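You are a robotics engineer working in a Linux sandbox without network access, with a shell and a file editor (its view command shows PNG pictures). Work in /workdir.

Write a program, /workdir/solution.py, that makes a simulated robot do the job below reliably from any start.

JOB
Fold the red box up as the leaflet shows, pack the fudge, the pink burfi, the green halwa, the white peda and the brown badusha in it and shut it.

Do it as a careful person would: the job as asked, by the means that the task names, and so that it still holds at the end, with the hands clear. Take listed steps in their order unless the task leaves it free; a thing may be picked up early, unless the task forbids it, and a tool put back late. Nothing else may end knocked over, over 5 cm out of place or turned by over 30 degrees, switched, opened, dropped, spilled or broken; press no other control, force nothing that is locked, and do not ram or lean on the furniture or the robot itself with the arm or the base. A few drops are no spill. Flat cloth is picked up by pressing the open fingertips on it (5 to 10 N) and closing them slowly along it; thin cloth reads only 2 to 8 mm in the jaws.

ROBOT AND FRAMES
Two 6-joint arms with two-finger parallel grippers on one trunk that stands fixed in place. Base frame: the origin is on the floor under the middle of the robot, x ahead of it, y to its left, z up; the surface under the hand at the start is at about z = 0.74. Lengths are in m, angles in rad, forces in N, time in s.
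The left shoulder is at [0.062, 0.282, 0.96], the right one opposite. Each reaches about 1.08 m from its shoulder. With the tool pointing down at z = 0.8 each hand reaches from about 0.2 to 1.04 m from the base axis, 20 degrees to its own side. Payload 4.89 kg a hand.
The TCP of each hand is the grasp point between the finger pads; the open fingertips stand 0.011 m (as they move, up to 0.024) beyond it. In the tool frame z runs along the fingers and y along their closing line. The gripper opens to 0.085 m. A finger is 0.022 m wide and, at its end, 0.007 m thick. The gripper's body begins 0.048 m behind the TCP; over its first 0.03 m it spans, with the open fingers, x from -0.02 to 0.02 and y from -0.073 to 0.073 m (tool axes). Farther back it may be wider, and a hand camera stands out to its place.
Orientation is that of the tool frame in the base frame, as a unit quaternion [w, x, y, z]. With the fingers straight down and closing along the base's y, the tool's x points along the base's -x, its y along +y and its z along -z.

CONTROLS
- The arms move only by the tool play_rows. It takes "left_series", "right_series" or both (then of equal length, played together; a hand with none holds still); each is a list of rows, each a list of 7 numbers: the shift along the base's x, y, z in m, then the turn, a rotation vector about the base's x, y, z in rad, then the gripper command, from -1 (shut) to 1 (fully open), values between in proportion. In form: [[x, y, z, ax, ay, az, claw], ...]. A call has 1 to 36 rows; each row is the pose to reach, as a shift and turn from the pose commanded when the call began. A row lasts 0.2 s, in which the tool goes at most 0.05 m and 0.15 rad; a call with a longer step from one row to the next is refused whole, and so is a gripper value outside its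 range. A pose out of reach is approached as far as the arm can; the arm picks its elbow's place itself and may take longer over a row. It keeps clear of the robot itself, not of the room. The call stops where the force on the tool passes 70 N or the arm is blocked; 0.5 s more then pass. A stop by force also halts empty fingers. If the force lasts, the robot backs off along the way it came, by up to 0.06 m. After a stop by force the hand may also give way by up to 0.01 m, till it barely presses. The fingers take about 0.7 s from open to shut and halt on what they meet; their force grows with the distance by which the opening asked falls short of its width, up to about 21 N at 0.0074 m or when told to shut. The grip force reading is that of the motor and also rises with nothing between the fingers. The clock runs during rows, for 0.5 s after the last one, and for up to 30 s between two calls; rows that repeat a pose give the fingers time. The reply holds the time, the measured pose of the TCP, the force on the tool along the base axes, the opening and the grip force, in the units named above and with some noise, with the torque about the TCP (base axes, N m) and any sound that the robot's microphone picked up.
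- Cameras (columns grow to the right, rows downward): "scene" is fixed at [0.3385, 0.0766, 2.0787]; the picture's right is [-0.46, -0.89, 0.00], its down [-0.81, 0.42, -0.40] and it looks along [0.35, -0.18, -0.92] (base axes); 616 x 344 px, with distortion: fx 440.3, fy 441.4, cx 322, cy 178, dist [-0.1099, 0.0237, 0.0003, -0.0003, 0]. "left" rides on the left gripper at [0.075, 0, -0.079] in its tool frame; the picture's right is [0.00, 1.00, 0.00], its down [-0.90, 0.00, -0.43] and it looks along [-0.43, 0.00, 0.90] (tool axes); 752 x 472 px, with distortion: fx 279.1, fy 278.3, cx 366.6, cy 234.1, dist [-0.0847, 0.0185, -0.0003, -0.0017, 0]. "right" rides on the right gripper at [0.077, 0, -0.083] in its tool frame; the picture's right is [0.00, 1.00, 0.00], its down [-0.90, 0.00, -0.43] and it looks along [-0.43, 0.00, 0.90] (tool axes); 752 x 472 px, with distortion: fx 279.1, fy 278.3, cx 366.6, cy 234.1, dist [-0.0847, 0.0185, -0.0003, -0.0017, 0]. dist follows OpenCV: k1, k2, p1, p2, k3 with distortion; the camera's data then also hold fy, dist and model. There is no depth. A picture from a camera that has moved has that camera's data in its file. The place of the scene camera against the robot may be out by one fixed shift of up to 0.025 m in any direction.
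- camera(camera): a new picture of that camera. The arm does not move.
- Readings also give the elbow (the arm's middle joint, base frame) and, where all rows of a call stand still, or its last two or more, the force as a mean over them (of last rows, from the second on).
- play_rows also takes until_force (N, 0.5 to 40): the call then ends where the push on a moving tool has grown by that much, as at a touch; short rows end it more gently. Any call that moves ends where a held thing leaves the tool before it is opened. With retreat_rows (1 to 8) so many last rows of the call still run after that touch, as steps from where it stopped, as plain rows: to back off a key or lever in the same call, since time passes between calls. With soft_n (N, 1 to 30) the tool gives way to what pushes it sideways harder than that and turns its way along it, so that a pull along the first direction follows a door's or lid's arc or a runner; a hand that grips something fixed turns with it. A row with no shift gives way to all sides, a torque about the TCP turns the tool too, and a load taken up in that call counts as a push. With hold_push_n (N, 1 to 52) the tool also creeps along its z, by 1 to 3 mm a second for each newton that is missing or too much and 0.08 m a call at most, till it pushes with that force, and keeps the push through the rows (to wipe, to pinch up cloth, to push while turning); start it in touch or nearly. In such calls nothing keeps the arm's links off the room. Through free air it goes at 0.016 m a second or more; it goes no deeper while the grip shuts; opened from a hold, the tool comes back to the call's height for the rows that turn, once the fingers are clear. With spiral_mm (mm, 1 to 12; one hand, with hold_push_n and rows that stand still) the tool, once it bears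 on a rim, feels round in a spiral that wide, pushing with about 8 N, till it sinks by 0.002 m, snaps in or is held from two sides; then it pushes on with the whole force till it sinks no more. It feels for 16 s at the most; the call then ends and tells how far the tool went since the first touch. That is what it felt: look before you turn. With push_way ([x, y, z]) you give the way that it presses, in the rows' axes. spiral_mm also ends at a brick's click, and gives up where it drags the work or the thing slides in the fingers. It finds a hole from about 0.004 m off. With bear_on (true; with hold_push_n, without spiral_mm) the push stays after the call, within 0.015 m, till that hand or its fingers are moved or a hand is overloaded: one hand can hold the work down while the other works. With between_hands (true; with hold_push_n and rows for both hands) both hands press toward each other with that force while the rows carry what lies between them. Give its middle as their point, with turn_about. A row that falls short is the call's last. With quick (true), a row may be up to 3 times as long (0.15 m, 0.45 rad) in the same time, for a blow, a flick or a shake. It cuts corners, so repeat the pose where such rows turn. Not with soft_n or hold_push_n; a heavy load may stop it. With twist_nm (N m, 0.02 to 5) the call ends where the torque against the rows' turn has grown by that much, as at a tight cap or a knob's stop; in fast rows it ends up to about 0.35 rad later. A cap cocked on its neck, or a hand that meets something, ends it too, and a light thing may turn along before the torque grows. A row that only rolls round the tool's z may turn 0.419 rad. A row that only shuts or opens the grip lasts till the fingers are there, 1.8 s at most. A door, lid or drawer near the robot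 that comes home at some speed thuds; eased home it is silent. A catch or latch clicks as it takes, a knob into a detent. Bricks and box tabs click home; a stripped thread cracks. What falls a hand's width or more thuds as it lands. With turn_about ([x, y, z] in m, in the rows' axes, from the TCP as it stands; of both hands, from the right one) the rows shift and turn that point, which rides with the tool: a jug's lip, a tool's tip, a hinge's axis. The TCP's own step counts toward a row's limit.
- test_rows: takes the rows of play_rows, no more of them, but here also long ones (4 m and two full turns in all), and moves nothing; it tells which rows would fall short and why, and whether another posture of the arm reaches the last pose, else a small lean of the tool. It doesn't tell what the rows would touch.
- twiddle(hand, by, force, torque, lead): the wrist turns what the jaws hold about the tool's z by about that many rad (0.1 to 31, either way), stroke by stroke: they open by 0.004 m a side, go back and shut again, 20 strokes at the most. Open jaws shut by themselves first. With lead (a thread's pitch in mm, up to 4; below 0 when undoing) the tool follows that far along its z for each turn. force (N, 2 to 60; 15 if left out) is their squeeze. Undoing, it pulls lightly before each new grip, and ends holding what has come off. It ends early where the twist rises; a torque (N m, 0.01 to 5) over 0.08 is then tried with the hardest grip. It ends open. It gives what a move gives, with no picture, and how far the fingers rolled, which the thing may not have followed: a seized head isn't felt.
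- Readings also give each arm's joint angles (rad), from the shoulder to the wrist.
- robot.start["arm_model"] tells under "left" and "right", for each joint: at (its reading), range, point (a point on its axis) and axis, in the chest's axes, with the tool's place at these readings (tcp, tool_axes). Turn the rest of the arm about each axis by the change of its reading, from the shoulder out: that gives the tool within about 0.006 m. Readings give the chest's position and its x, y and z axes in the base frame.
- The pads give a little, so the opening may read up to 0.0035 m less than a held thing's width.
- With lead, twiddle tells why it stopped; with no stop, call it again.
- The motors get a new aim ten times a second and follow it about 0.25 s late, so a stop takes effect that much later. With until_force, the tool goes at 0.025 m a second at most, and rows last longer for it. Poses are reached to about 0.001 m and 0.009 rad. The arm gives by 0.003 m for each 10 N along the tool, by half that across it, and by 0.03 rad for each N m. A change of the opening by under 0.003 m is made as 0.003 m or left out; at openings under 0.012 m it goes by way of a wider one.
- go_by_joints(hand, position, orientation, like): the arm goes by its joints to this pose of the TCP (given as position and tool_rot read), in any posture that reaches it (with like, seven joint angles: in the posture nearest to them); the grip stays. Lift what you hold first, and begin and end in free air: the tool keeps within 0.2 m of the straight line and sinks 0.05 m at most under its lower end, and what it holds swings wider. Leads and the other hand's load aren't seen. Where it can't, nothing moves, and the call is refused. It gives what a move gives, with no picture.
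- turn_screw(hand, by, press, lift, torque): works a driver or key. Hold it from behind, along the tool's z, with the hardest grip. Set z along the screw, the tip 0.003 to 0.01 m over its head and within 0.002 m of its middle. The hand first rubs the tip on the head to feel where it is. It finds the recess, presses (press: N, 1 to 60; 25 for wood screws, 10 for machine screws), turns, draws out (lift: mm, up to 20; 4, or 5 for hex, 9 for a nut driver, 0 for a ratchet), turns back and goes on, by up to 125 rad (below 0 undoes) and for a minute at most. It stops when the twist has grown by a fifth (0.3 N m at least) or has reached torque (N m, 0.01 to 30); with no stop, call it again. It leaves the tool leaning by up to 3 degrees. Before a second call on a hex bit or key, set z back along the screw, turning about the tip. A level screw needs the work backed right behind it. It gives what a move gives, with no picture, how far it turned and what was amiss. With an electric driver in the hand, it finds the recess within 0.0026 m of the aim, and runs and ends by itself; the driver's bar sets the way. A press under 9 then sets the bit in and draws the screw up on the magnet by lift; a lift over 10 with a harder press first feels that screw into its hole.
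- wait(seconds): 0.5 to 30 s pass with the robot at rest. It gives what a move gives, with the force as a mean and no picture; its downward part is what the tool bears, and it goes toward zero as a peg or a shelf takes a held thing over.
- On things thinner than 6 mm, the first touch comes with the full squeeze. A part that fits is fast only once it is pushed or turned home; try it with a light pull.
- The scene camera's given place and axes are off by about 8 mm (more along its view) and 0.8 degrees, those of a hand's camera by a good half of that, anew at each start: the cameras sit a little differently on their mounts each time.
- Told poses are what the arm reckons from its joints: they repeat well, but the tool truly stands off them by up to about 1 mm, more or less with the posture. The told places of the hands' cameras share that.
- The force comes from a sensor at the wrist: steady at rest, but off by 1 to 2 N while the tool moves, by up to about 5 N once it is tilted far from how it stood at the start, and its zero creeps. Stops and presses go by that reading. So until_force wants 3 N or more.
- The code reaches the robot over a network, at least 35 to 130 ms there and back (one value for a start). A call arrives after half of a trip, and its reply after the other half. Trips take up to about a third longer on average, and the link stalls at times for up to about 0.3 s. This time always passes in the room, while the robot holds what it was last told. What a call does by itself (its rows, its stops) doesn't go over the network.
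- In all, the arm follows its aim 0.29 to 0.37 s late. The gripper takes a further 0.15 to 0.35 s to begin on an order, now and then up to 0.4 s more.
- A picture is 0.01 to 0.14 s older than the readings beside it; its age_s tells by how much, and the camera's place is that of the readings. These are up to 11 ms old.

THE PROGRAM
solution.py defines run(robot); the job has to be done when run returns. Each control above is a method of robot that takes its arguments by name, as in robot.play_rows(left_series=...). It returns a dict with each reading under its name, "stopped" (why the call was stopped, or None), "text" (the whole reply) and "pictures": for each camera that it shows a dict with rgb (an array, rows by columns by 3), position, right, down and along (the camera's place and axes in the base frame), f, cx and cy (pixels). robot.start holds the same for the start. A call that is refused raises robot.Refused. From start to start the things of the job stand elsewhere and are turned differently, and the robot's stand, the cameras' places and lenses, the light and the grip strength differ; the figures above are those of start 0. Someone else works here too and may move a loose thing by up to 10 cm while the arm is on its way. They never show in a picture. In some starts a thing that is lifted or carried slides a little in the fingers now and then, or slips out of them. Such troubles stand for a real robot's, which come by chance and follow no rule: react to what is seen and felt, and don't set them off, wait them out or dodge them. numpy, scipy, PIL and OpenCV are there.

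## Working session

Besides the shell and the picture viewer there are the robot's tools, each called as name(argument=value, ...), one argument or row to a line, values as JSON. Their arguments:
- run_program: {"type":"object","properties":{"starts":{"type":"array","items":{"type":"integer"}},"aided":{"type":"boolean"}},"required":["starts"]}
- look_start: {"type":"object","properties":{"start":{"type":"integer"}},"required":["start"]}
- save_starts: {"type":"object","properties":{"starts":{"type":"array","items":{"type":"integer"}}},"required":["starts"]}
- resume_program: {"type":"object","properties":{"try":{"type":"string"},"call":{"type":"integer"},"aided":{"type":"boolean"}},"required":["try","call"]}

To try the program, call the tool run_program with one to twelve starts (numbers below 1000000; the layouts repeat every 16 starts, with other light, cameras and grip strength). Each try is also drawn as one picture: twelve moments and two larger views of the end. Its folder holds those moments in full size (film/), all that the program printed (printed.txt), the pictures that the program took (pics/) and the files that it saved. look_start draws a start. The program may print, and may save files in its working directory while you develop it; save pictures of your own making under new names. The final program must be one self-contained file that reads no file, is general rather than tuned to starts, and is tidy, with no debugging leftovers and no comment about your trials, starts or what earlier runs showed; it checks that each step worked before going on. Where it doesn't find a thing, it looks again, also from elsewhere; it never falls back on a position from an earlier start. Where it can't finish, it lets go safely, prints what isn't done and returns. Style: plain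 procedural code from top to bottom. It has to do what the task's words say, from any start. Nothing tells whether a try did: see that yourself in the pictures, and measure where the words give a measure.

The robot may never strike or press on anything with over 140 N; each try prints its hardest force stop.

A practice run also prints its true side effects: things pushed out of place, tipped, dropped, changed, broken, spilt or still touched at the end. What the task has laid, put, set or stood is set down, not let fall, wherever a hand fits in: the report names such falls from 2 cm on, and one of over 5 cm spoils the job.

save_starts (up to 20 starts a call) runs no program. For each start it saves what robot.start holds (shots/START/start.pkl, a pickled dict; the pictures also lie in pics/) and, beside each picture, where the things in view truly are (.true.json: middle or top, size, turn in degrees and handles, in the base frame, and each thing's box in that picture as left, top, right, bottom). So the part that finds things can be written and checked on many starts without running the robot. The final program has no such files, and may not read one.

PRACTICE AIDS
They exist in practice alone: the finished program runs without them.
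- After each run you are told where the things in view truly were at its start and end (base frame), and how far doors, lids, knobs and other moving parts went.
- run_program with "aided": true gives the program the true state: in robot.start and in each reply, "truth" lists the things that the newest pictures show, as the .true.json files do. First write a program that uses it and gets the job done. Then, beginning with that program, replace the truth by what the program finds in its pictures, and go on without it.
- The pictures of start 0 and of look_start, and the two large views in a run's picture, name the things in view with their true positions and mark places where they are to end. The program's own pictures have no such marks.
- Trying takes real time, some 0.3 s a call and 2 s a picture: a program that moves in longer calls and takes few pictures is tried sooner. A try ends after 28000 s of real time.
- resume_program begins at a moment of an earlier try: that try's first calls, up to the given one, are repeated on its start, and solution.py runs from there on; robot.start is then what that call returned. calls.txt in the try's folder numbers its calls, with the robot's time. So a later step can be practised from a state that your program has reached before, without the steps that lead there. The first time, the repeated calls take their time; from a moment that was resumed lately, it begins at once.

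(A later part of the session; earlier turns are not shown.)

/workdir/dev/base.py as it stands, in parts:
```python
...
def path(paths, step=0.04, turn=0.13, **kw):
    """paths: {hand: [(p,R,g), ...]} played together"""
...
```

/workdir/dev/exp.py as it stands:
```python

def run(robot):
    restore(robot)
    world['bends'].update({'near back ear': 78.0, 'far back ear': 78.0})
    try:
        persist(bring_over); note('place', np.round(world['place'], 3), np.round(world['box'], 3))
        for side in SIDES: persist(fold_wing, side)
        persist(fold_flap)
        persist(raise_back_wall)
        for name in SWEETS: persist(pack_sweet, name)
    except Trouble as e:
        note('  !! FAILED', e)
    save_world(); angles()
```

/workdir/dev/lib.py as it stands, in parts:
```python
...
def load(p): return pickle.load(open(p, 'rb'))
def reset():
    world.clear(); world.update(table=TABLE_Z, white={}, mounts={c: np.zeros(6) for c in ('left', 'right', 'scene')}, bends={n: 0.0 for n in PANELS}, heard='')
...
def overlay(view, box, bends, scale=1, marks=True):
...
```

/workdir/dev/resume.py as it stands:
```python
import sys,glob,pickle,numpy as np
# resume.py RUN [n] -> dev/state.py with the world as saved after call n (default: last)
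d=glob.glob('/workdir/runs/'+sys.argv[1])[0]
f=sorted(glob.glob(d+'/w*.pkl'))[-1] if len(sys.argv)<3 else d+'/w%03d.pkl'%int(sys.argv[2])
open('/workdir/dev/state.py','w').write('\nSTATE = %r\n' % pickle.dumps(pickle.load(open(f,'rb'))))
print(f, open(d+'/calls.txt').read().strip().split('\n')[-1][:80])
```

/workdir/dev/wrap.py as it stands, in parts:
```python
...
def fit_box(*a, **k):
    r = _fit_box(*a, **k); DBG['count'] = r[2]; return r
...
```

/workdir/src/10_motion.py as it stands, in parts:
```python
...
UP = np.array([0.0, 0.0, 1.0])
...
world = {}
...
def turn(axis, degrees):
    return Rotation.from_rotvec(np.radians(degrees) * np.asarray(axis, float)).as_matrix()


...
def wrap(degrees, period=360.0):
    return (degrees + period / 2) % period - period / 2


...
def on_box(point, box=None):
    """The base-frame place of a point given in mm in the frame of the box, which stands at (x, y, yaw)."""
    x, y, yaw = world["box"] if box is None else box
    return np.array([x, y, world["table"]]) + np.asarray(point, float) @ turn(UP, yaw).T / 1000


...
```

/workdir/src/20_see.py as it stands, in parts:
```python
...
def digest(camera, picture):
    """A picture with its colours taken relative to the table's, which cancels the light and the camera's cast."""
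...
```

```bash
cd /workdir; ./lg s 043; grep -v "^[0-9]* t0" runs/043_start8/log.txt | grep -E "crimp|raise_back|SWEET|set_jaws|LOOK|pack_sweet|pick" | tail -88 | grep -v "^[0-9]* t[0-9]* pick_sweet" | cut -c1-150 | sed 's/STOP [0-9]* (right hand)://; s/STOP [0-9]* (left hand)://' | head -75; ls runs/043_start8/c*.pkl | tail -8
```

```text
== /workdir/runs/043_start8
place [  0.645  -0.055 -90.5  ] [  0.645  -0.056 -90.337]
{'IW': 100, 'FW': 90, 'WT': 79, 'RFE': 90, 'LFE': 90, 'RS': 90, 'LS': 89, 'RBE': 91, 'LBE': 84, 'LID': 0, 'BW': 33, 'RW': 90, 'LW': 90, 'FLAP': 51}
  LOOK n423 s0.006 err(-1.8 1.2 y0.3) LFE 81/90 
10 t346 set_jaws<pinch_front l(-78.4 -0.1 13.7) F(-0.3 0.9 1.1) w9.2 g40.0 box=(0 0 2 y0 t0) IW=97 
  LOOK n369 s0.008 err(-1.7 0.7 y0.3) LFE 81/90 
  LOOK n418 s0.005 err(-2.5 1.2 y0.3) LFE 81/90 
18 t354 set_jaws<let_go l(-81.0 -0.1 15.1) F(-0.7 0.6 0.7) w30.0 g0.0 box=(-3 1 2 y0 t0) WT=82 
  LOOK n484 s0.011 err(-1.6 0.7 y0.6) LFE 81/90 
  LOOK n406 s0.002 err(-2.0 0.5 y0.6) LFE 81/90 
  LOOK n282 s0.066 err(-1.8 1.2 y-0.3) RW 90/90 LFE 81/90 
  LOOK n290 s0.064 err(-2.2 0.3 y0.4) LW 90/90 LFE 81/90 
  LOOK n272 s0.061 err(-3.0 0.5 y0.3) FLAP 53/51 LFE 81/90 
  LOOK n434 s0.006 err(-2.9 0.8 y0.4) LFE 81/90 
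91 t483 set_jaws<pinch_front l(-78.4 -0.1 13.2) F(-0.4 1.0 1.0) w9.2 g40.2 box=(0 1 2 y0 t0) IW=99 
  LOOK n368 s0.009 err(-2.3 0.8 y0.4) LFE 81/90 
95 t487 travel<crimp_ear r(112.0 -56.5 19.0) F(-0.2 -0.5 0.9) w46.0 g0.1 box=(-2 1 2 y0 t0) 
96 t492 crimp_ear<raise_back_wall r(48.0 -73.1 18.8) F(4.9 -0.2 0.6) w8.0 g39.5 box=(-4 1 2 y0 t0) RBE=172 RS=90 
97 t496 crimp_ear<raise_back_wall r(100.2 -55.8 74.3) F(0.3 -0.4 -0.4) w46.7 g0.1 box=(-2 1 2 y0 t0) RBE=91 
98 t498 travel<crimp_ear r(111.9 56.9 19.3) F(0.1 -1.0 0.7) w46.7 g0.0 
99 t503 crimp_ear<raise_back_wall r(63.3 84.1 22.5) F(45.7 23.0 2.6) w2.5 g35.0 box=(-17 3 3 y4 t1) LBE=138 BW=-1 LS=90 
100 t507 crimp_ear<raise_back_wall r(99.9 56.5 74.9) F(0.3 -0.2 -0.1) w46.5 g0.0 box=(-2 1 2 y0 t0) LBE=79 BW=0 LS=91 
101 t509 travel<raise_back_wall r(251.9 -72.6 51.3) F(-1.4 -1.0 -1.7) w30.5 g0.1 
102 t510 raise_back_wall<persist r(214.5 -72.1 18.2) F(-0.8 -0.9 -1.9) w30.5 g0.0 
103 t512 set_jaws<raise_back_wall r(213.4 -71.9 17.4) F(-1.1 -0.4 -1.9) w2.7 g34.7 
104 t520 raise_back_wall<persist r(59.8 -71.7 133.7) F(5.7 -1.1 11.0) w2.7 g34.3 box=(-4 1 2 y-1 t0) IW=100 WT=81 LID=-2 
105 t523 raise_back_wall<persist r(138.2 -72.1 119.1) F(-4.1 -0.2 -0.8) w2.7 g34.6 box=(-0 -0 2 y0 t0) LID=16 
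106 t525 set_jaws<raise_back_wall r(137.8 -71.7 120.1) F(-0.2 -1.2 -0.1) w30.0 g0.2 box=(-2 1 2 y0 t0) LID=0 LS=89 
107 t529 raise_back_wall<persist r(300.2 -40.4 239.9) F(0.4 -1.0 -0.2) 
108 t531 set_jaws<let_go l(-80.6 -0.8 14.0) F(-0.7 0.6 0.7) w30.0 g0.1 box=(-2 1 1 y0 t0) WT=79 
  LOOK n534 s0.003 err(-2.4 1.1 y0.4) BW 35/0 LID -2/0 LFE 81/90 LBE 93/79 
  SWEET fudge err(-1.0 -0.5 y0) at(-452 34 15 t0) 
118 t541 set_jaws<pick_sweet l(-450.9 32.0 10.8) F(0.4 0.5 1.3) w54.8 g2.3 
119 t548 pack_sweet<persist l(0.5 -1.2 76.2) F(0.1 0.5 -0.3) w54.8 g2.3 
  LOOK n415 s0.003 err(-2.2 0.7 y0.5) LFE 81/90 LBE 93/84 
123 t550 pack_sweet<persist l(0.7 -1.7 25.9) F(0.2 0.1 -0.1) w54.8 g2.1 
124 t554 pack_sweet<persist l(1.0 -1.3 10.6) F(0.2 0.3 0.3) w54.8 g1.6 
125 t555 set_jaws<pack_sweet l(0.8 -1.5 11.1) F(0.2 0.4 0.7) w62.5 g0.0 
126 t557 pack_sweet<persist l(0.8 -1.9 80.5) F(0.3 0.3 -0.1) w62.5 g0.1 
  SWEET fudge err(1.0 -1.0 y-5) at(1 -1 14 t0) 
  SWEET burfi err(-1.5 1.0 y-1) at(-403 62 14 t0) 
135 t566 set_jaws<pick_sweet l(-403.9 61.4 8.3) F(0.5 0.6 0.3) w36.0 g8.2 
136 t572 pack_sweet<persist l(52.0 0.9 72.8) F(0.5 0.7 0.0) w36.0 g8.1 
  LOOK n413 s0.008 err(-1.9 0.8 y0.4) LFE 81/90 LBE 93/84 
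140 t575 pack_sweet<persist l(51.6 0.6 23.3) F(0.8 0.3 0.4) w36.0 g8.2 
141 t578 pack_sweet<persist l(51.8 1.0 9.9) F(0.3 0.5 -0.1) w36.0 g8.5 
142 t579 set_jaws<pack_sweet l(51.8 1.0 10.4) F(0.1 0.4 0.1) w42.5 g0.1 
143 t581 pack_sweet<persist l(51.6 0.6 76.4) F(0.6 0.1 -0.1) w42.5 g0.1 
  SWEET burfi err(-1.0 -1.0 y-2) at(52 1 13 t0) 
  SWEET halwa err(-1.0 -1.5 y0) at(-349 82 14 t0) 
152 t589 set_jaws<pick_sweet l(-348.2 81.5 8.9) F(0.4 0.2 1.1) w46.0 g4.5 
153 t594 pack_sweet<persist l(-46.6 0.6 74.1) F(0.4 0.6 0.1) w46.0 g4.7 
  LOOK n480 s0.025 err(-0.7 1.0 y0.4) LFE 81/90 LBE 93/84 
157 t597 pack_sweet<persist l(-47.4 0.8 24.1) F(0.5 0.4 0.1) w46.0 g5.2 box=(-1 1 1 y0 t0) 
158 t600 pack_sweet<persist l(-47.1 0.8 10.2) F(0.6 0.4 0.1) w46.0 g4.5 
159 t601 set_jaws<pack_sweet l(-47.1 0.8 11.4) F(0.4 0.4 0.5) w52.7 g0.2 
160 t603 pack_sweet<persist l(-46.9 0.9 78.6) F(0.3 0.4 0.0) w52.7 g0.1 
  SWEET halwa err(-0.5 -3.0 y-15) at(-49 1 13 t0) 
  SWEET  peda err(-1.0 -0.5 y0) at(-300 110 13 t0) 
169 t611 set_jaws<pick_sweet l(-300.0 109.3 7.1) F(0.6 0.7 0.8) w38.7 g6.1 
170 t616 pack_sweet<persist l(2.7 -42.4 73.3) F(0.2 0.6 -0.1) w38.7 g5.8 
  LOOK n477 s0.062 err(-1.6 0.6 y0.5) LFE 81/90 LBE 93/84 
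174 t619 pack_sweet<persist l(1.9 -42.2 24.1) F(0.6 0.2 0.2) w38.7 g5.9 box=(-2 1 1 y1 t0) 
175 t622 pack_sweet<persist l(2.2 -42.1 8.6) F(-0.0 0.6 0.3) w38.7 g6.1 
176 t624 set_jaws<pack_sweet l(2.2 -42.2 9.4) F(0.1 0.2 0.6) w45.2 g0.0 
177 t625 pack_sweet<persist l(2.0 -42.4 77.1) F(0.8 0.4 -0.2) w45.2 g0.2 
  SWEET  peda err(-4.0 -1.0 y0) at(3 -41 12 t0) 
  SWEET dusha err(-1.5 -0.5 y0) at(-248 127 14 t0) 
186 t635 set_jaws<pick_sweet l(-247.4 126.3 9.6) F(0.1 0.6 0.5) w46.0 g5.5 
187 t639 pack_sweet<persist l(1.9 42.3 74.2) F(-0.4 0.4 0.1) w46.0 g5.4 
  LOOK n429 s0.034 err(-2.4 0.7 y0.5) LFE 81/90 LBE 93/84 
191 t642 pack_sweet<persist l(1.7 43.3 24.2) F(0.3 -0.1 0.2) w46.0 g4.7 box=(-2 1 1 y0 t0) 
192 t645 pack_sweet<persist l(2.0 43.1 10.0) F(0.4 0.6 0.1) w46.0 g4.8 
193 t646 set_jaws<pack_sweet l(1.9 42.9 11.3) F(0.3 0.6 0.5) w52.5 g0.1 
194 t648 pack_sweet<persist l(1.6 42.8 79.0) F(0.2 0.8 -0.3) w52.5 g0.1 
  SWEET dusha err(-4.5 -1.0 y0) at(2 44 13 t0) 
runs/043_start8/c182.pkl
runs/043_start8/c183.pkl
runs/043_start8/c188.pkl
runs/043_start8/c189.pkl
runs/043_start8/c190.pkl
runs/043_start8/c195.pkl
runs/043_start8/c196.pkl
runs/043_start8/c197.pkl
```

```bash
cd /workdir; cat runs/040_start3/printed.txt | grep -v lifted | tr '\n' ';' | cut -c1-900; echo; cat > v/ov.py <<'E'
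exec(open('/workdir/dev/lib.py').read())
# ov.py RUN n [n..] : overlay of the three pictures of the look that ended at call n
R=glob.glob('/workdir/runs/'+sys.argv[1])[0]; rows=[]
for n in map(int,sys.argv[2:]):
    reset(); world.update(load(R+'/w%03d.pkl'%n))
    vs=[digest(c,load(R+'/c%03d.pkl'%(n-2+i))['pic']) for i,c in enumerate(('left','right','scene'))]
    rows.append(np.hstack([overlay(v,world['box'],world['bends']) for v in vs[:2]]))
cv2.imwrite('/workdir/v/a.png',np.vstack(rows))
E
ls runs/043_start8/w* | tr '\n' ' ' | sed 's#runs/043_start8/##g'; python3 v/ov.py 043_start8 4 190
```

```text
fudge -1.0 57.2 0.0;fudge 0.0 56.3 0.1;fudge 1.0 55.7 0.6;pink burfi -1.0 37.6 0.0;pink burfi 0.0 36.3 0.1;pink burfi 1.0 36.1 1.2;pink burfi 2.0 36.1 4.8;green halwa -1.0 47.5 0.1;green halwa 0.0 46.4 0.0;green halwa 1.0 46.0 0.9;green halwa 2.0 46.0 4.6;green halwa 3.0 46.0 5.4;white peda -1.0 40.5 0.1;white peda 0.0 39.6 0.1;white peda 1.0 38.7 0.5;white peda 2.0 38.7 4.5;white peda 3.0 38.7 5.5;white peda 4.0 38.7 8.1;brown badusha -1.0 47.3 0.0;brown badusha 0.0 46.0 0.1;brown badusha 1.0 46.0 1.7;brown badusha 2.0 46.0 3.3;brown badusha 3.0 46.0 5.5;brown badusha 4.0 46.0 7.6;brown badusha 5.0 46.0 10.9;brown badusha 6.0 45.5 13.6;brown badusha 7.0 46.0 17.4;

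w004.pkl w008.pkl w013.pkl w017.pkl w023.pkl w030.pkl w048.pkl w066.pkl w084.pkl w089.pkl w094.pkl w112.pkl w115.pkl w122.pkl w129.pkl w132.pkl w139.pkl w146.pkl w149.pkl w156.pkl w163.pkl w166.pkl w173.pkl w180.pkl w183.pkl w190.pkl w197.pkl 
```

View /workdir/v/a.png

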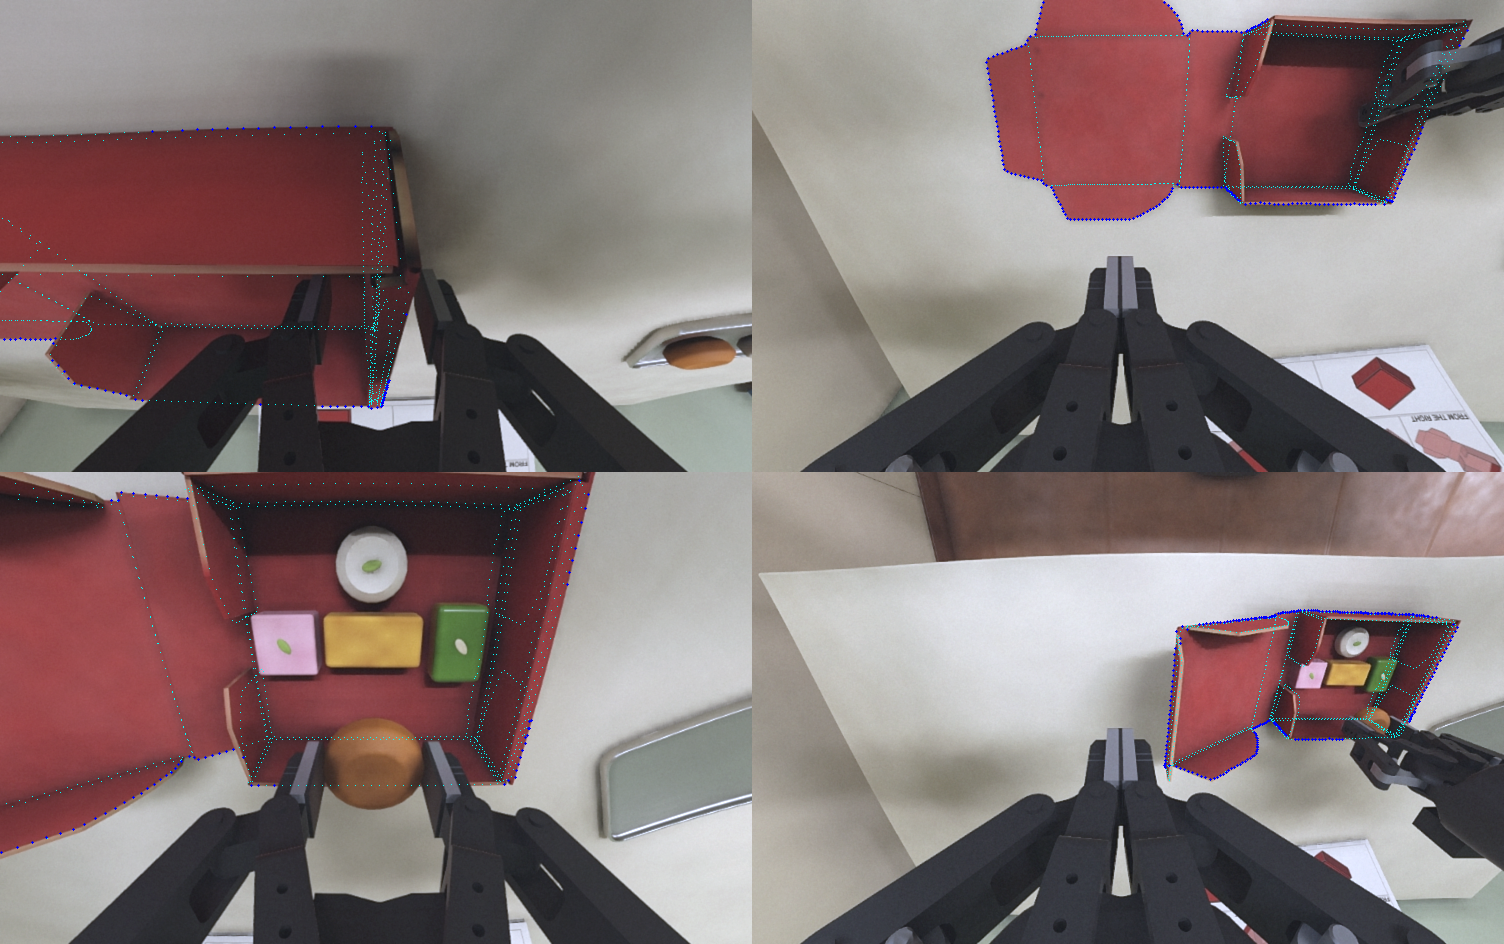

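```bash
cd /workdir && cat > v/t7.py <<'E'
exec(open('/workdir/dev/lib.py').read())
import os
for run in sys.argv[1:]:
  R=glob.glob('/workdir/runs/'+run)[0]
  for f in sorted(glob.glob(R+'/w*.pkl')):
    n=int(f[-7:-4])
    if not all(os.path.exists(R+'/c%03d.pkl'%(n-i)) for i in range(3)): continue
    D=[load(R+'/c%03d.pkl'%(n-2+i)) for i in range(3)]
    if D[2]['pic']['rgb'].shape[0]!=344 or 'look' not in D[2]['by']: continue
    reset(); world.update(load(f)); T={t['name']:t for d in D for t in d['truth']}
    if 'red box' not in T: continue
    vs=[digest(c,d['pic']) for c,d in zip(('left','right','scene'),D)]; b=world['bends']; free=[k for k in b if b[k]]
    out=''
    for v in [[v] for v in vs]+[vs]:
        p,bb,c=fit_box(v,world['box'],b,free); e=(np.array(T['red box']['centre'])-on_box([0,0,0],p))@turn(UP,p[2])*1000
        out+='(%4.1f %4.1f %4.1f n%3d) '%(e[0],e[1],wrap(T['red box']['yaw']+90-p[2]),c)
    print(n,out,[x for x in D[0]['by'] if x not in ('look','take')][:1], ' '.join('%.0f'%bb[k] for k in ('front wall','near side','far side')))
  print(world['mounts'])
E
python3 v/t7.py 042_start8 043_start8 | awk 'NR%2==1 || /array/'
```

```text
9 ( 5.9  3.9  0.3 n144) ( 3.7  2.0  0.5 n256) ( 5.2  3.1  0.4 n226) ( 5.4  2.7  0.4 n523)  ['slide_blank'] 0 0 0
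21 ( 6.8  3.1  0.5 n175) ( 3.9  1.4  0.6 n183) ( 5.6  2.4  0.4 n210) ( 4.2  2.3  0.4 n482)  ['slide_blank'] 0 0 0
32 ( 6.4  3.6  0.6 n 99) ( 3.5  1.3  0.6 n 78) ( 5.4  2.4  0.4 n218) ( 5.0  2.1  0.3 n360)  ['slide_blank'] 0 0 0
41 (-0.5  8.0 -0.2 n126) (-0.2 -5.2 -0.2 n105) ( 5.2  2.3 -0.5 n234) ( 0.5  3.2 -1.9 n189)  ['calibrate'] 0 0 0
49 ( 0.5  1.1 -0.3 n245) (-0.6  1.5 -0.4 n215) (-0.3  1.5 -0.3 n125) (-0.3  1.4 -0.4 n540)  ['reach_for'] 0 0 0
76 (-2.4  1.9 -0.5 n135) (-0.8  1.3 -0.4 n216) (-1.5  0.9 -0.6 n124) (-0.8  1.3 -0.4 n466)  ['overlook'] 0 72 0
101 (-1.5  1.8 -0.4 n 98) (-0.3  1.1 -0.3 n172) (-2.2  0.9 -0.4 n100) (-0.4  1.2 -0.3 n351)  ['overlook'] 0 71 72
113 (-0.5  1.4  0.5 n211) (-0.8  1.0  0.5 n211) (-1.3  0.9  0.5 n124) (-0.7  1.1  0.5 n529)  ['reach_for'] 0 71 68
127 (-0.6  1.1  0.7 n141) (-0.6  0.8  0.5 n214) (-0.9  0.7  0.4 n131) (-0.5  0.8  0.5 n461)  ['overlook'] 0 71 67
139 (-0.1 -0.3  0.3 n101) (-0.2  1.1  0.3 n214) (-0.3  0.6  0.3 n133) (-0.2  0.8  0.4 n420)  ['hold'] 0 70 67
152 (-0.3  2.4  0.2 n127) ( 0.3 -1.2  0.1 n124) (-0.1  1.0  0.1 n165) (-0.1  0.4 -0.4 n316)  ['reach_for'] 0 68 65
179 ( 1.3  1.3 -0.2 n 96) (-0.3  0.9 -0.1 n188) ( 1.1  1.2 -0.3 n136) (-0.3  0.4  0.0 n396)  ['overlook'] 56 65 68
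190 ( 0.9  0.7 -0.1 n121) ( 0.2 -2.2 -0.1 n 78) (-3.1  0.6 -0.3 n144) ( 0.1  0.3 -0.6 n283)  ['roll_front'] 42 96 89
212 (-3.3  1.4  0.3 n 62) (-0.7  1.5  0.3 n175) ( 2.1  0.2  0.2 n112) (-0.7  1.4  0.3 n311)  ['overlook'] 89 92 87
{'left': array([-3.58, -0.5 , -5.06,  0.15,  0.15,  0.03]), 'right': array([-4.02,  3.55,  0.46, -0.77,  0.32,  0.56]), 'scene': array([ 5.85,  7.1 ,  5.07, -0.83,  0.38, -0.07])}
4 (-0.9  1.6  0.3 n 68) (-1.8  1.1  0.3 n182) ( 1.8  3.0 -0.3 n170) (-1.7  1.5  0.3 n380)  ['overlook'] 88 90 86
13 (-0.7  1.0  0.5 n 64) (-1.8  0.2  0.4 n193) ( 1.7  1.9 -0.1 n166) (-1.6  0.7  0.3 n366)  ['pinch_front'] 89 90 86
23 (-1.1  1.6  0.5 n141) (-2.4  1.2  0.4 n152) (-2.0  0.4  0.6 n197) (-1.6  0.7  0.6 n483)  ['reach_for'] 86 89 86
48 (-2.5  2.8 -0.7 n 74) (-1.5  1.1 -0.2 n142) (-0.7  1.5 -0.6 n 76) (-1.8  1.2 -0.3 n280)  ['overlook'] 86 95 86
84 (-2.8  2.0  0.0 n 72) (-2.7 -0.3  0.5 n138) ( 5.6  1.6 -0.5 n 93) (-2.9  0.5  0.3 n279)  ['overlook'] 85 98 86
94 (-1.2  1.0  0.6 n 56) (-2.4  0.5  0.5 n189) (-1.0  3.2 -1.1 n163) (-2.3  0.8  0.4 n365)  ['pinch_front'] 88 90 86
122 (-2.3  1.8  0.5 n 58) (-2.2  1.0  0.3 n239) (-4.2  0.9  0.6 n145) (-2.1  0.8  0.4 n437)  ['pack_sweet'] 87 88 85
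156 (-0.6  1.4  0.5 n 55) (-1.9  0.9  0.4 n246) (-5.9  1.1  0.6 n175) (-0.7  1.0  0.4 n477)  ['pack_sweet'] 88 89 85
190 (-1.8  1.4  0.5 n 67) (-2.0  0.5  0.4 n217) (-5.1  1.3  0.5 n139) (-2.5  0.9  0.4 n447)  ['pack_sweet'] 87 88 86
{'left': array([-3.58, -0.5 , -5.06,  0.15,  0.15,  0.03]), 'right': array([-4.02,  3.55,  0.46, -0.77,  0.32,  0.56]), 'scene': array([ 5.85,  7.1 ,  5.07, -0.83,  0.38, -0.07])}
```

```bash
cd /workdir && ls && cat mk.sh && wc -l src/*.py dev/*.py && cat src/10_motion.py
```

```text
__pycache__
dev
lg
mk.sh
pics
runs
shots
solution.py
src
start0
v
#!/bin/bash
cd /workdir
if [ "$1" = final ]; then cat src/*.py > solution.py; else cat src/*.py dev/wrap.py dev/state.py dev/exp.py > solution.py; fi
python3 -m py_compile solution.py && wc -l solution.py
  233 src/10_motion.py
  233 src/20_see.py
   83 src/22_sweets.py
  150 src/25_look.py
  374 src/30_fold.py
  106 src/40_pack.py
   54 src/50_shut.py
  111 dev/base.py
   38 dev/e1.py
   13 dev/exp.py
   34 dev/exp035.py
   22 dev/lib.py
    6 dev/resume.py
   10 dev/sheet.py
    2 dev/state.py
   14 dev/vis.py
  104 dev/wrap.py
 1587 total
"""Fold the sweet box as its leaflet shows, pack the five sweets in it and shut it.

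Places on the box are given in its own frame, in mm: u runs from the front wall (-) to the lid (+),
v across it (+ away from the robot) and z up from the table. Azimuths are degrees from u toward v.
"""
import cv2
import numpy as np
from scipy.optimize import least_squares
from scipy.spatial.transform import Rotation

HANDS = ("left", "right")
UP = np.array([0.0, 0.0, 1.0])
DOWN = np.diag([-1.0, 1.0, -1.0])
SHOULDERS = {"left": np.array([0.06, 0.42, 0.96]), "right": np.array([0.06, -0.42, 0.96])}
TABLE_Z = 0.74
FULL_OPEN = 85.0

world = {}


class Trouble(Exception):
    """A step that did not work and cannot be put right."""


# ---------------------------------------------------------------- geometry

def sin(degrees):
    return np.sin(np.radians(degrees))


def cos(degrees):
    return np.cos(np.radians(degrees))


def heading(azimuth):
    return np.array([cos(azimuth), sin(azimuth), 0.0])


def ray(elevation):
    return np.array([cos(elevation), 0.0, sin(elevation)])


def turn(axis, degrees):
    return Rotation.from_rotvec(np.radians(degrees) * np.asarray(axis, float)).as_matrix()


def turn_between(start, end):
    return Rotation.from_matrix(end @ start.T).as_rotvec()


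def wrap(degrees, period=360.0):
    return (degrees + period / 2) % period - period / 2


def box_axes():
    return turn(UP, world["box"][2])


def on_box(point, box=None):
    """The base-frame place of a point given in mm in the frame of the box, which stands at (x, y, yaw)."""
    x, y, yaw = world["box"] if box is None else box
    return np.array([x, y, world["table"]]) + np.asarray(point, float) @ turn(UP, yaw).T / 1000


def in_box(place):
    return (np.asarray(place) - on_box([0, 0, 0])) @ box_axes() * 1000


def apart(one, other):
    """How far apart, in mm, two poses of the box put its ends."""
    ends = [[-140, 0, 0], [280, 0, 0]]
    return np.linalg.norm(on_box(ends, one) - on_box(ends, other), axis=1).max() * 1000


def follow(pose, before, after):
    """A hand's pose at the box, taken along as the box goes from one pose to another."""
    spin = turn(UP, after[2] - before[2])
    return on_box([0, 0, 0], after) + spin @ (pose[0] - on_box([0, 0, 0], before)), spin @ pose[1], pose[2]


def attitude(camera, lean=0.0, toward=0.0, yaw=None):
    """Tool axes with the camera on the side `camera` and the wrist leaning by `lean` to the side `toward`."""
    yaw = world["box"][2] if yaw is None else yaw
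    return turn(heading(yaw + toward + 90), lean) @ turn(UP, yaw + camera + 180) @ DOWN


def tip_reach(opening):
    """How far the fingertips stand beyond the TCP, in m, at this opening in mm."""
    return np.interp(opening, [0, 20, 42.5, 65, 85], [0.024, 0.0236, 0.0217, 0.0174, 0.011])


def tip_drop(axes, normal=UP):
    """How far, in mm, the middle of the shut fingertips stands off a face (normal in base axes) that they touch."""
    across, thick = abs(axes[:, 0] @ normal), abs(axes[:, 1] @ normal)
    return 6 * across + 6.5 * thick + 5 * (1 - np.sqrt(max(0.0, 1 - across ** 2)))


def tips_at(point, axes, opening=0.0):
    """The pose (TCP, axes, opening) that has the middle between the fingertips at this point of the box."""
    return on_box(point) - axes[:, 2] * tip_reach(opening), axes, opening


def above(pose, height):
    """The pose, raised as far as it takes to have the fingertips `height` mm over the table."""
    return np.array([*pose[0][:2], max(pose[0][2], world["table"] + height / 1000 + 0.024)]), *pose[1:]


def spare_reach(hand, pose):
    """How much farther, in m, the arm could stretch from this pose."""
    wrist = pose[0] - pose[1][:, 2] * 0.242 - SHOULDERS[hand]
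    offset = np.sign(SHOULDERS[hand][1]) * np.arcsin(0.134 / np.hypot(*wrist[:2]))
    normal = heading(np.degrees(np.arctan2(wrist[1], wrist[0]) + offset) + 90)
    wrist, link = wrist - normal * (wrist @ normal), np.cross(normal, pose[1][:, 2])
    return 0.817 - min(np.linalg.norm(wrist + link * sign / np.linalg.norm(link)) for sign in (-0.1, 0.1))


# ---------------------------------------------------------------- moving the arms

def measured(hand):
    reply = world["reply"]
    w, x, y, z = reply[hand + "_tool_rot"]
    return np.array(reply[hand + "_position"]), Rotation.from_quat([x, y, z, w]).as_matrix()


def tips(hand):
    """Where the fingertips are, in the frame of the box."""
    place, axes = measured(hand)
    return in_box(place + axes[:, 2] * tip_reach(opening_of(hand)))


def opening_of(hand):
    return world["reply"][hand + "_grip_width"] * 1000


def force(hand):
    return np.array(world["reply"][hand + "_ft_force"])


def resync(hand):
    """Take the measured pose for the commanded one, where the two have come apart."""
    place, axes = measured(hand)
    aim, aim_axes, opening = world[hand]
    if np.linalg.norm(turn_between(axes, aim_axes)) < 0.02:
        axes = aim_axes
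    world[hand] = (place if np.linalg.norm(place - aim) > 0.0012 else aim, axes, opening)


def play(routes, step=40.0, swing=7.5, loaded=False, **options):
    """Lead each hand of `routes` through its poses, in rows of at most `step` mm and `swing` degrees.

    `loaded` says that the hands end up bearing on something. Returns why the move was stopped, or None.
    """
    rows = {hand: [] for hand in routes}
    last = {hand: world[hand] for hand in routes}
    for index in range(max(len(route) for route in routes.values())):
        goal = {hand: route[min(index, len(route) - 1)] for hand, route in routes.items()}
        shift = {hand: goal[hand][0] - last[hand][0] for hand in routes}
        spin = {hand: turn_between(last[hand][1], goal[hand][1]) for hand in routes}
        need = [max(np.linalg.norm(shift[hand]) * 1000 / step, np.degrees(np.linalg.norm(spin[hand])) / swing)
                for hand in routes]
        count = max(1, int(np.ceil(max(need) - 1e-6)))
        for hand in routes:
            for part in np.arange(1, count + 1) / count:
                rows[hand].append((last[hand][0] + shift[hand] * part,
                                   Rotation.from_rotvec(spin[hand] * part).as_matrix() @ last[hand][1], goal[hand][2]))
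        last = goal
    for first in range(0, len(next(iter(rows.values()))), 36):
        series = {}
        for hand in routes:
            place, axes, _ = world[hand]
            batch = rows[hand][first:first + 36]
            series[hand + "_series"] = [[*map(float, p - place), *map(float, turn_between(axes, a)),
                                         float(np.clip(2 * o / FULL_OPEN - 1, -1, 1))] for p, a, o in batch]
            world[hand] = batch[-1]
        world["reply"] = reply = world["robot"].play_rows(**series, **options)
        world["heard"] += reply["text"]
        for hand in routes:
            if reply["stopped"] or not loaded or "hold_push_n" in options:
                resync(hand)
        if reply["stopped"]:
            return reply["stopped"]
    return None


def move(hand, *poses, **options):
    return play({hand: poses}, **options)


def shifted(hand, shift):
    """The hand's commanded pose, shifted by so many mm along the axes of the box."""
    place, axes, opening = world[hand]
    return place + box_axes() @ np.asarray(shift, float) / 1000, axes, opening


def go(hand, *poses, **options):
    """A move through free air that has to arrive."""
    stopped = move(hand, *poses, **options)
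    if not stopped and np.linalg.norm(measured(hand)[0] - poses[-1][0]) > 0.0012:
        stopped = move(hand, poses[-1])
    if stopped or np.linalg.norm(measured(hand)[0] - poses[-1][0]) > 0.004:
        raise Trouble(f"the {hand} hand did not get to its place ({stopped or 'out of reach'})")


def travel(hand, pose, height=110.0):
    """Rise till the fingertips are `height` mm over the table, cross over and come down to the pose."""
    go(hand, above(world[hand], height), above(pose, height), pose)


def set_jaws(hand, opening):
    move(hand, (*world[hand][:2], float(opening)), loaded=True)


def feel(hand, way, reach, newtons=4.0):
    """Creep up to `reach` mm along `way` (box axes) till the fingers touch something."""
    return bool(move(hand, shifted(hand, np.asarray(way, float) * reach), step=1.5, until_force=newtons))


def push_way(way):
    return [float(part) for part in box_axes() @ np.asarray(way, float)]


def bear_down(hand, newtons):
    """Leave the hand pressing down, and ease off the sideways push that the arm's give adds to that."""
    options = dict(hold_push_n=newtons, push_way=push_way(-UP), bear_on=True)
    move(hand, *[world[hand]] * 6, **options)
    sideways = box_axes().T @ force(hand) * [1, 1, 0]
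    if np.linalg.norm(sideways) > 3:
        eased = shifted(hand, sideways * 0.25)
        move(hand, *[eased] * 4, **options)


def let_up(hand, height=45.0):
    move(hand, shifted(hand, UP * height), step=10)
```

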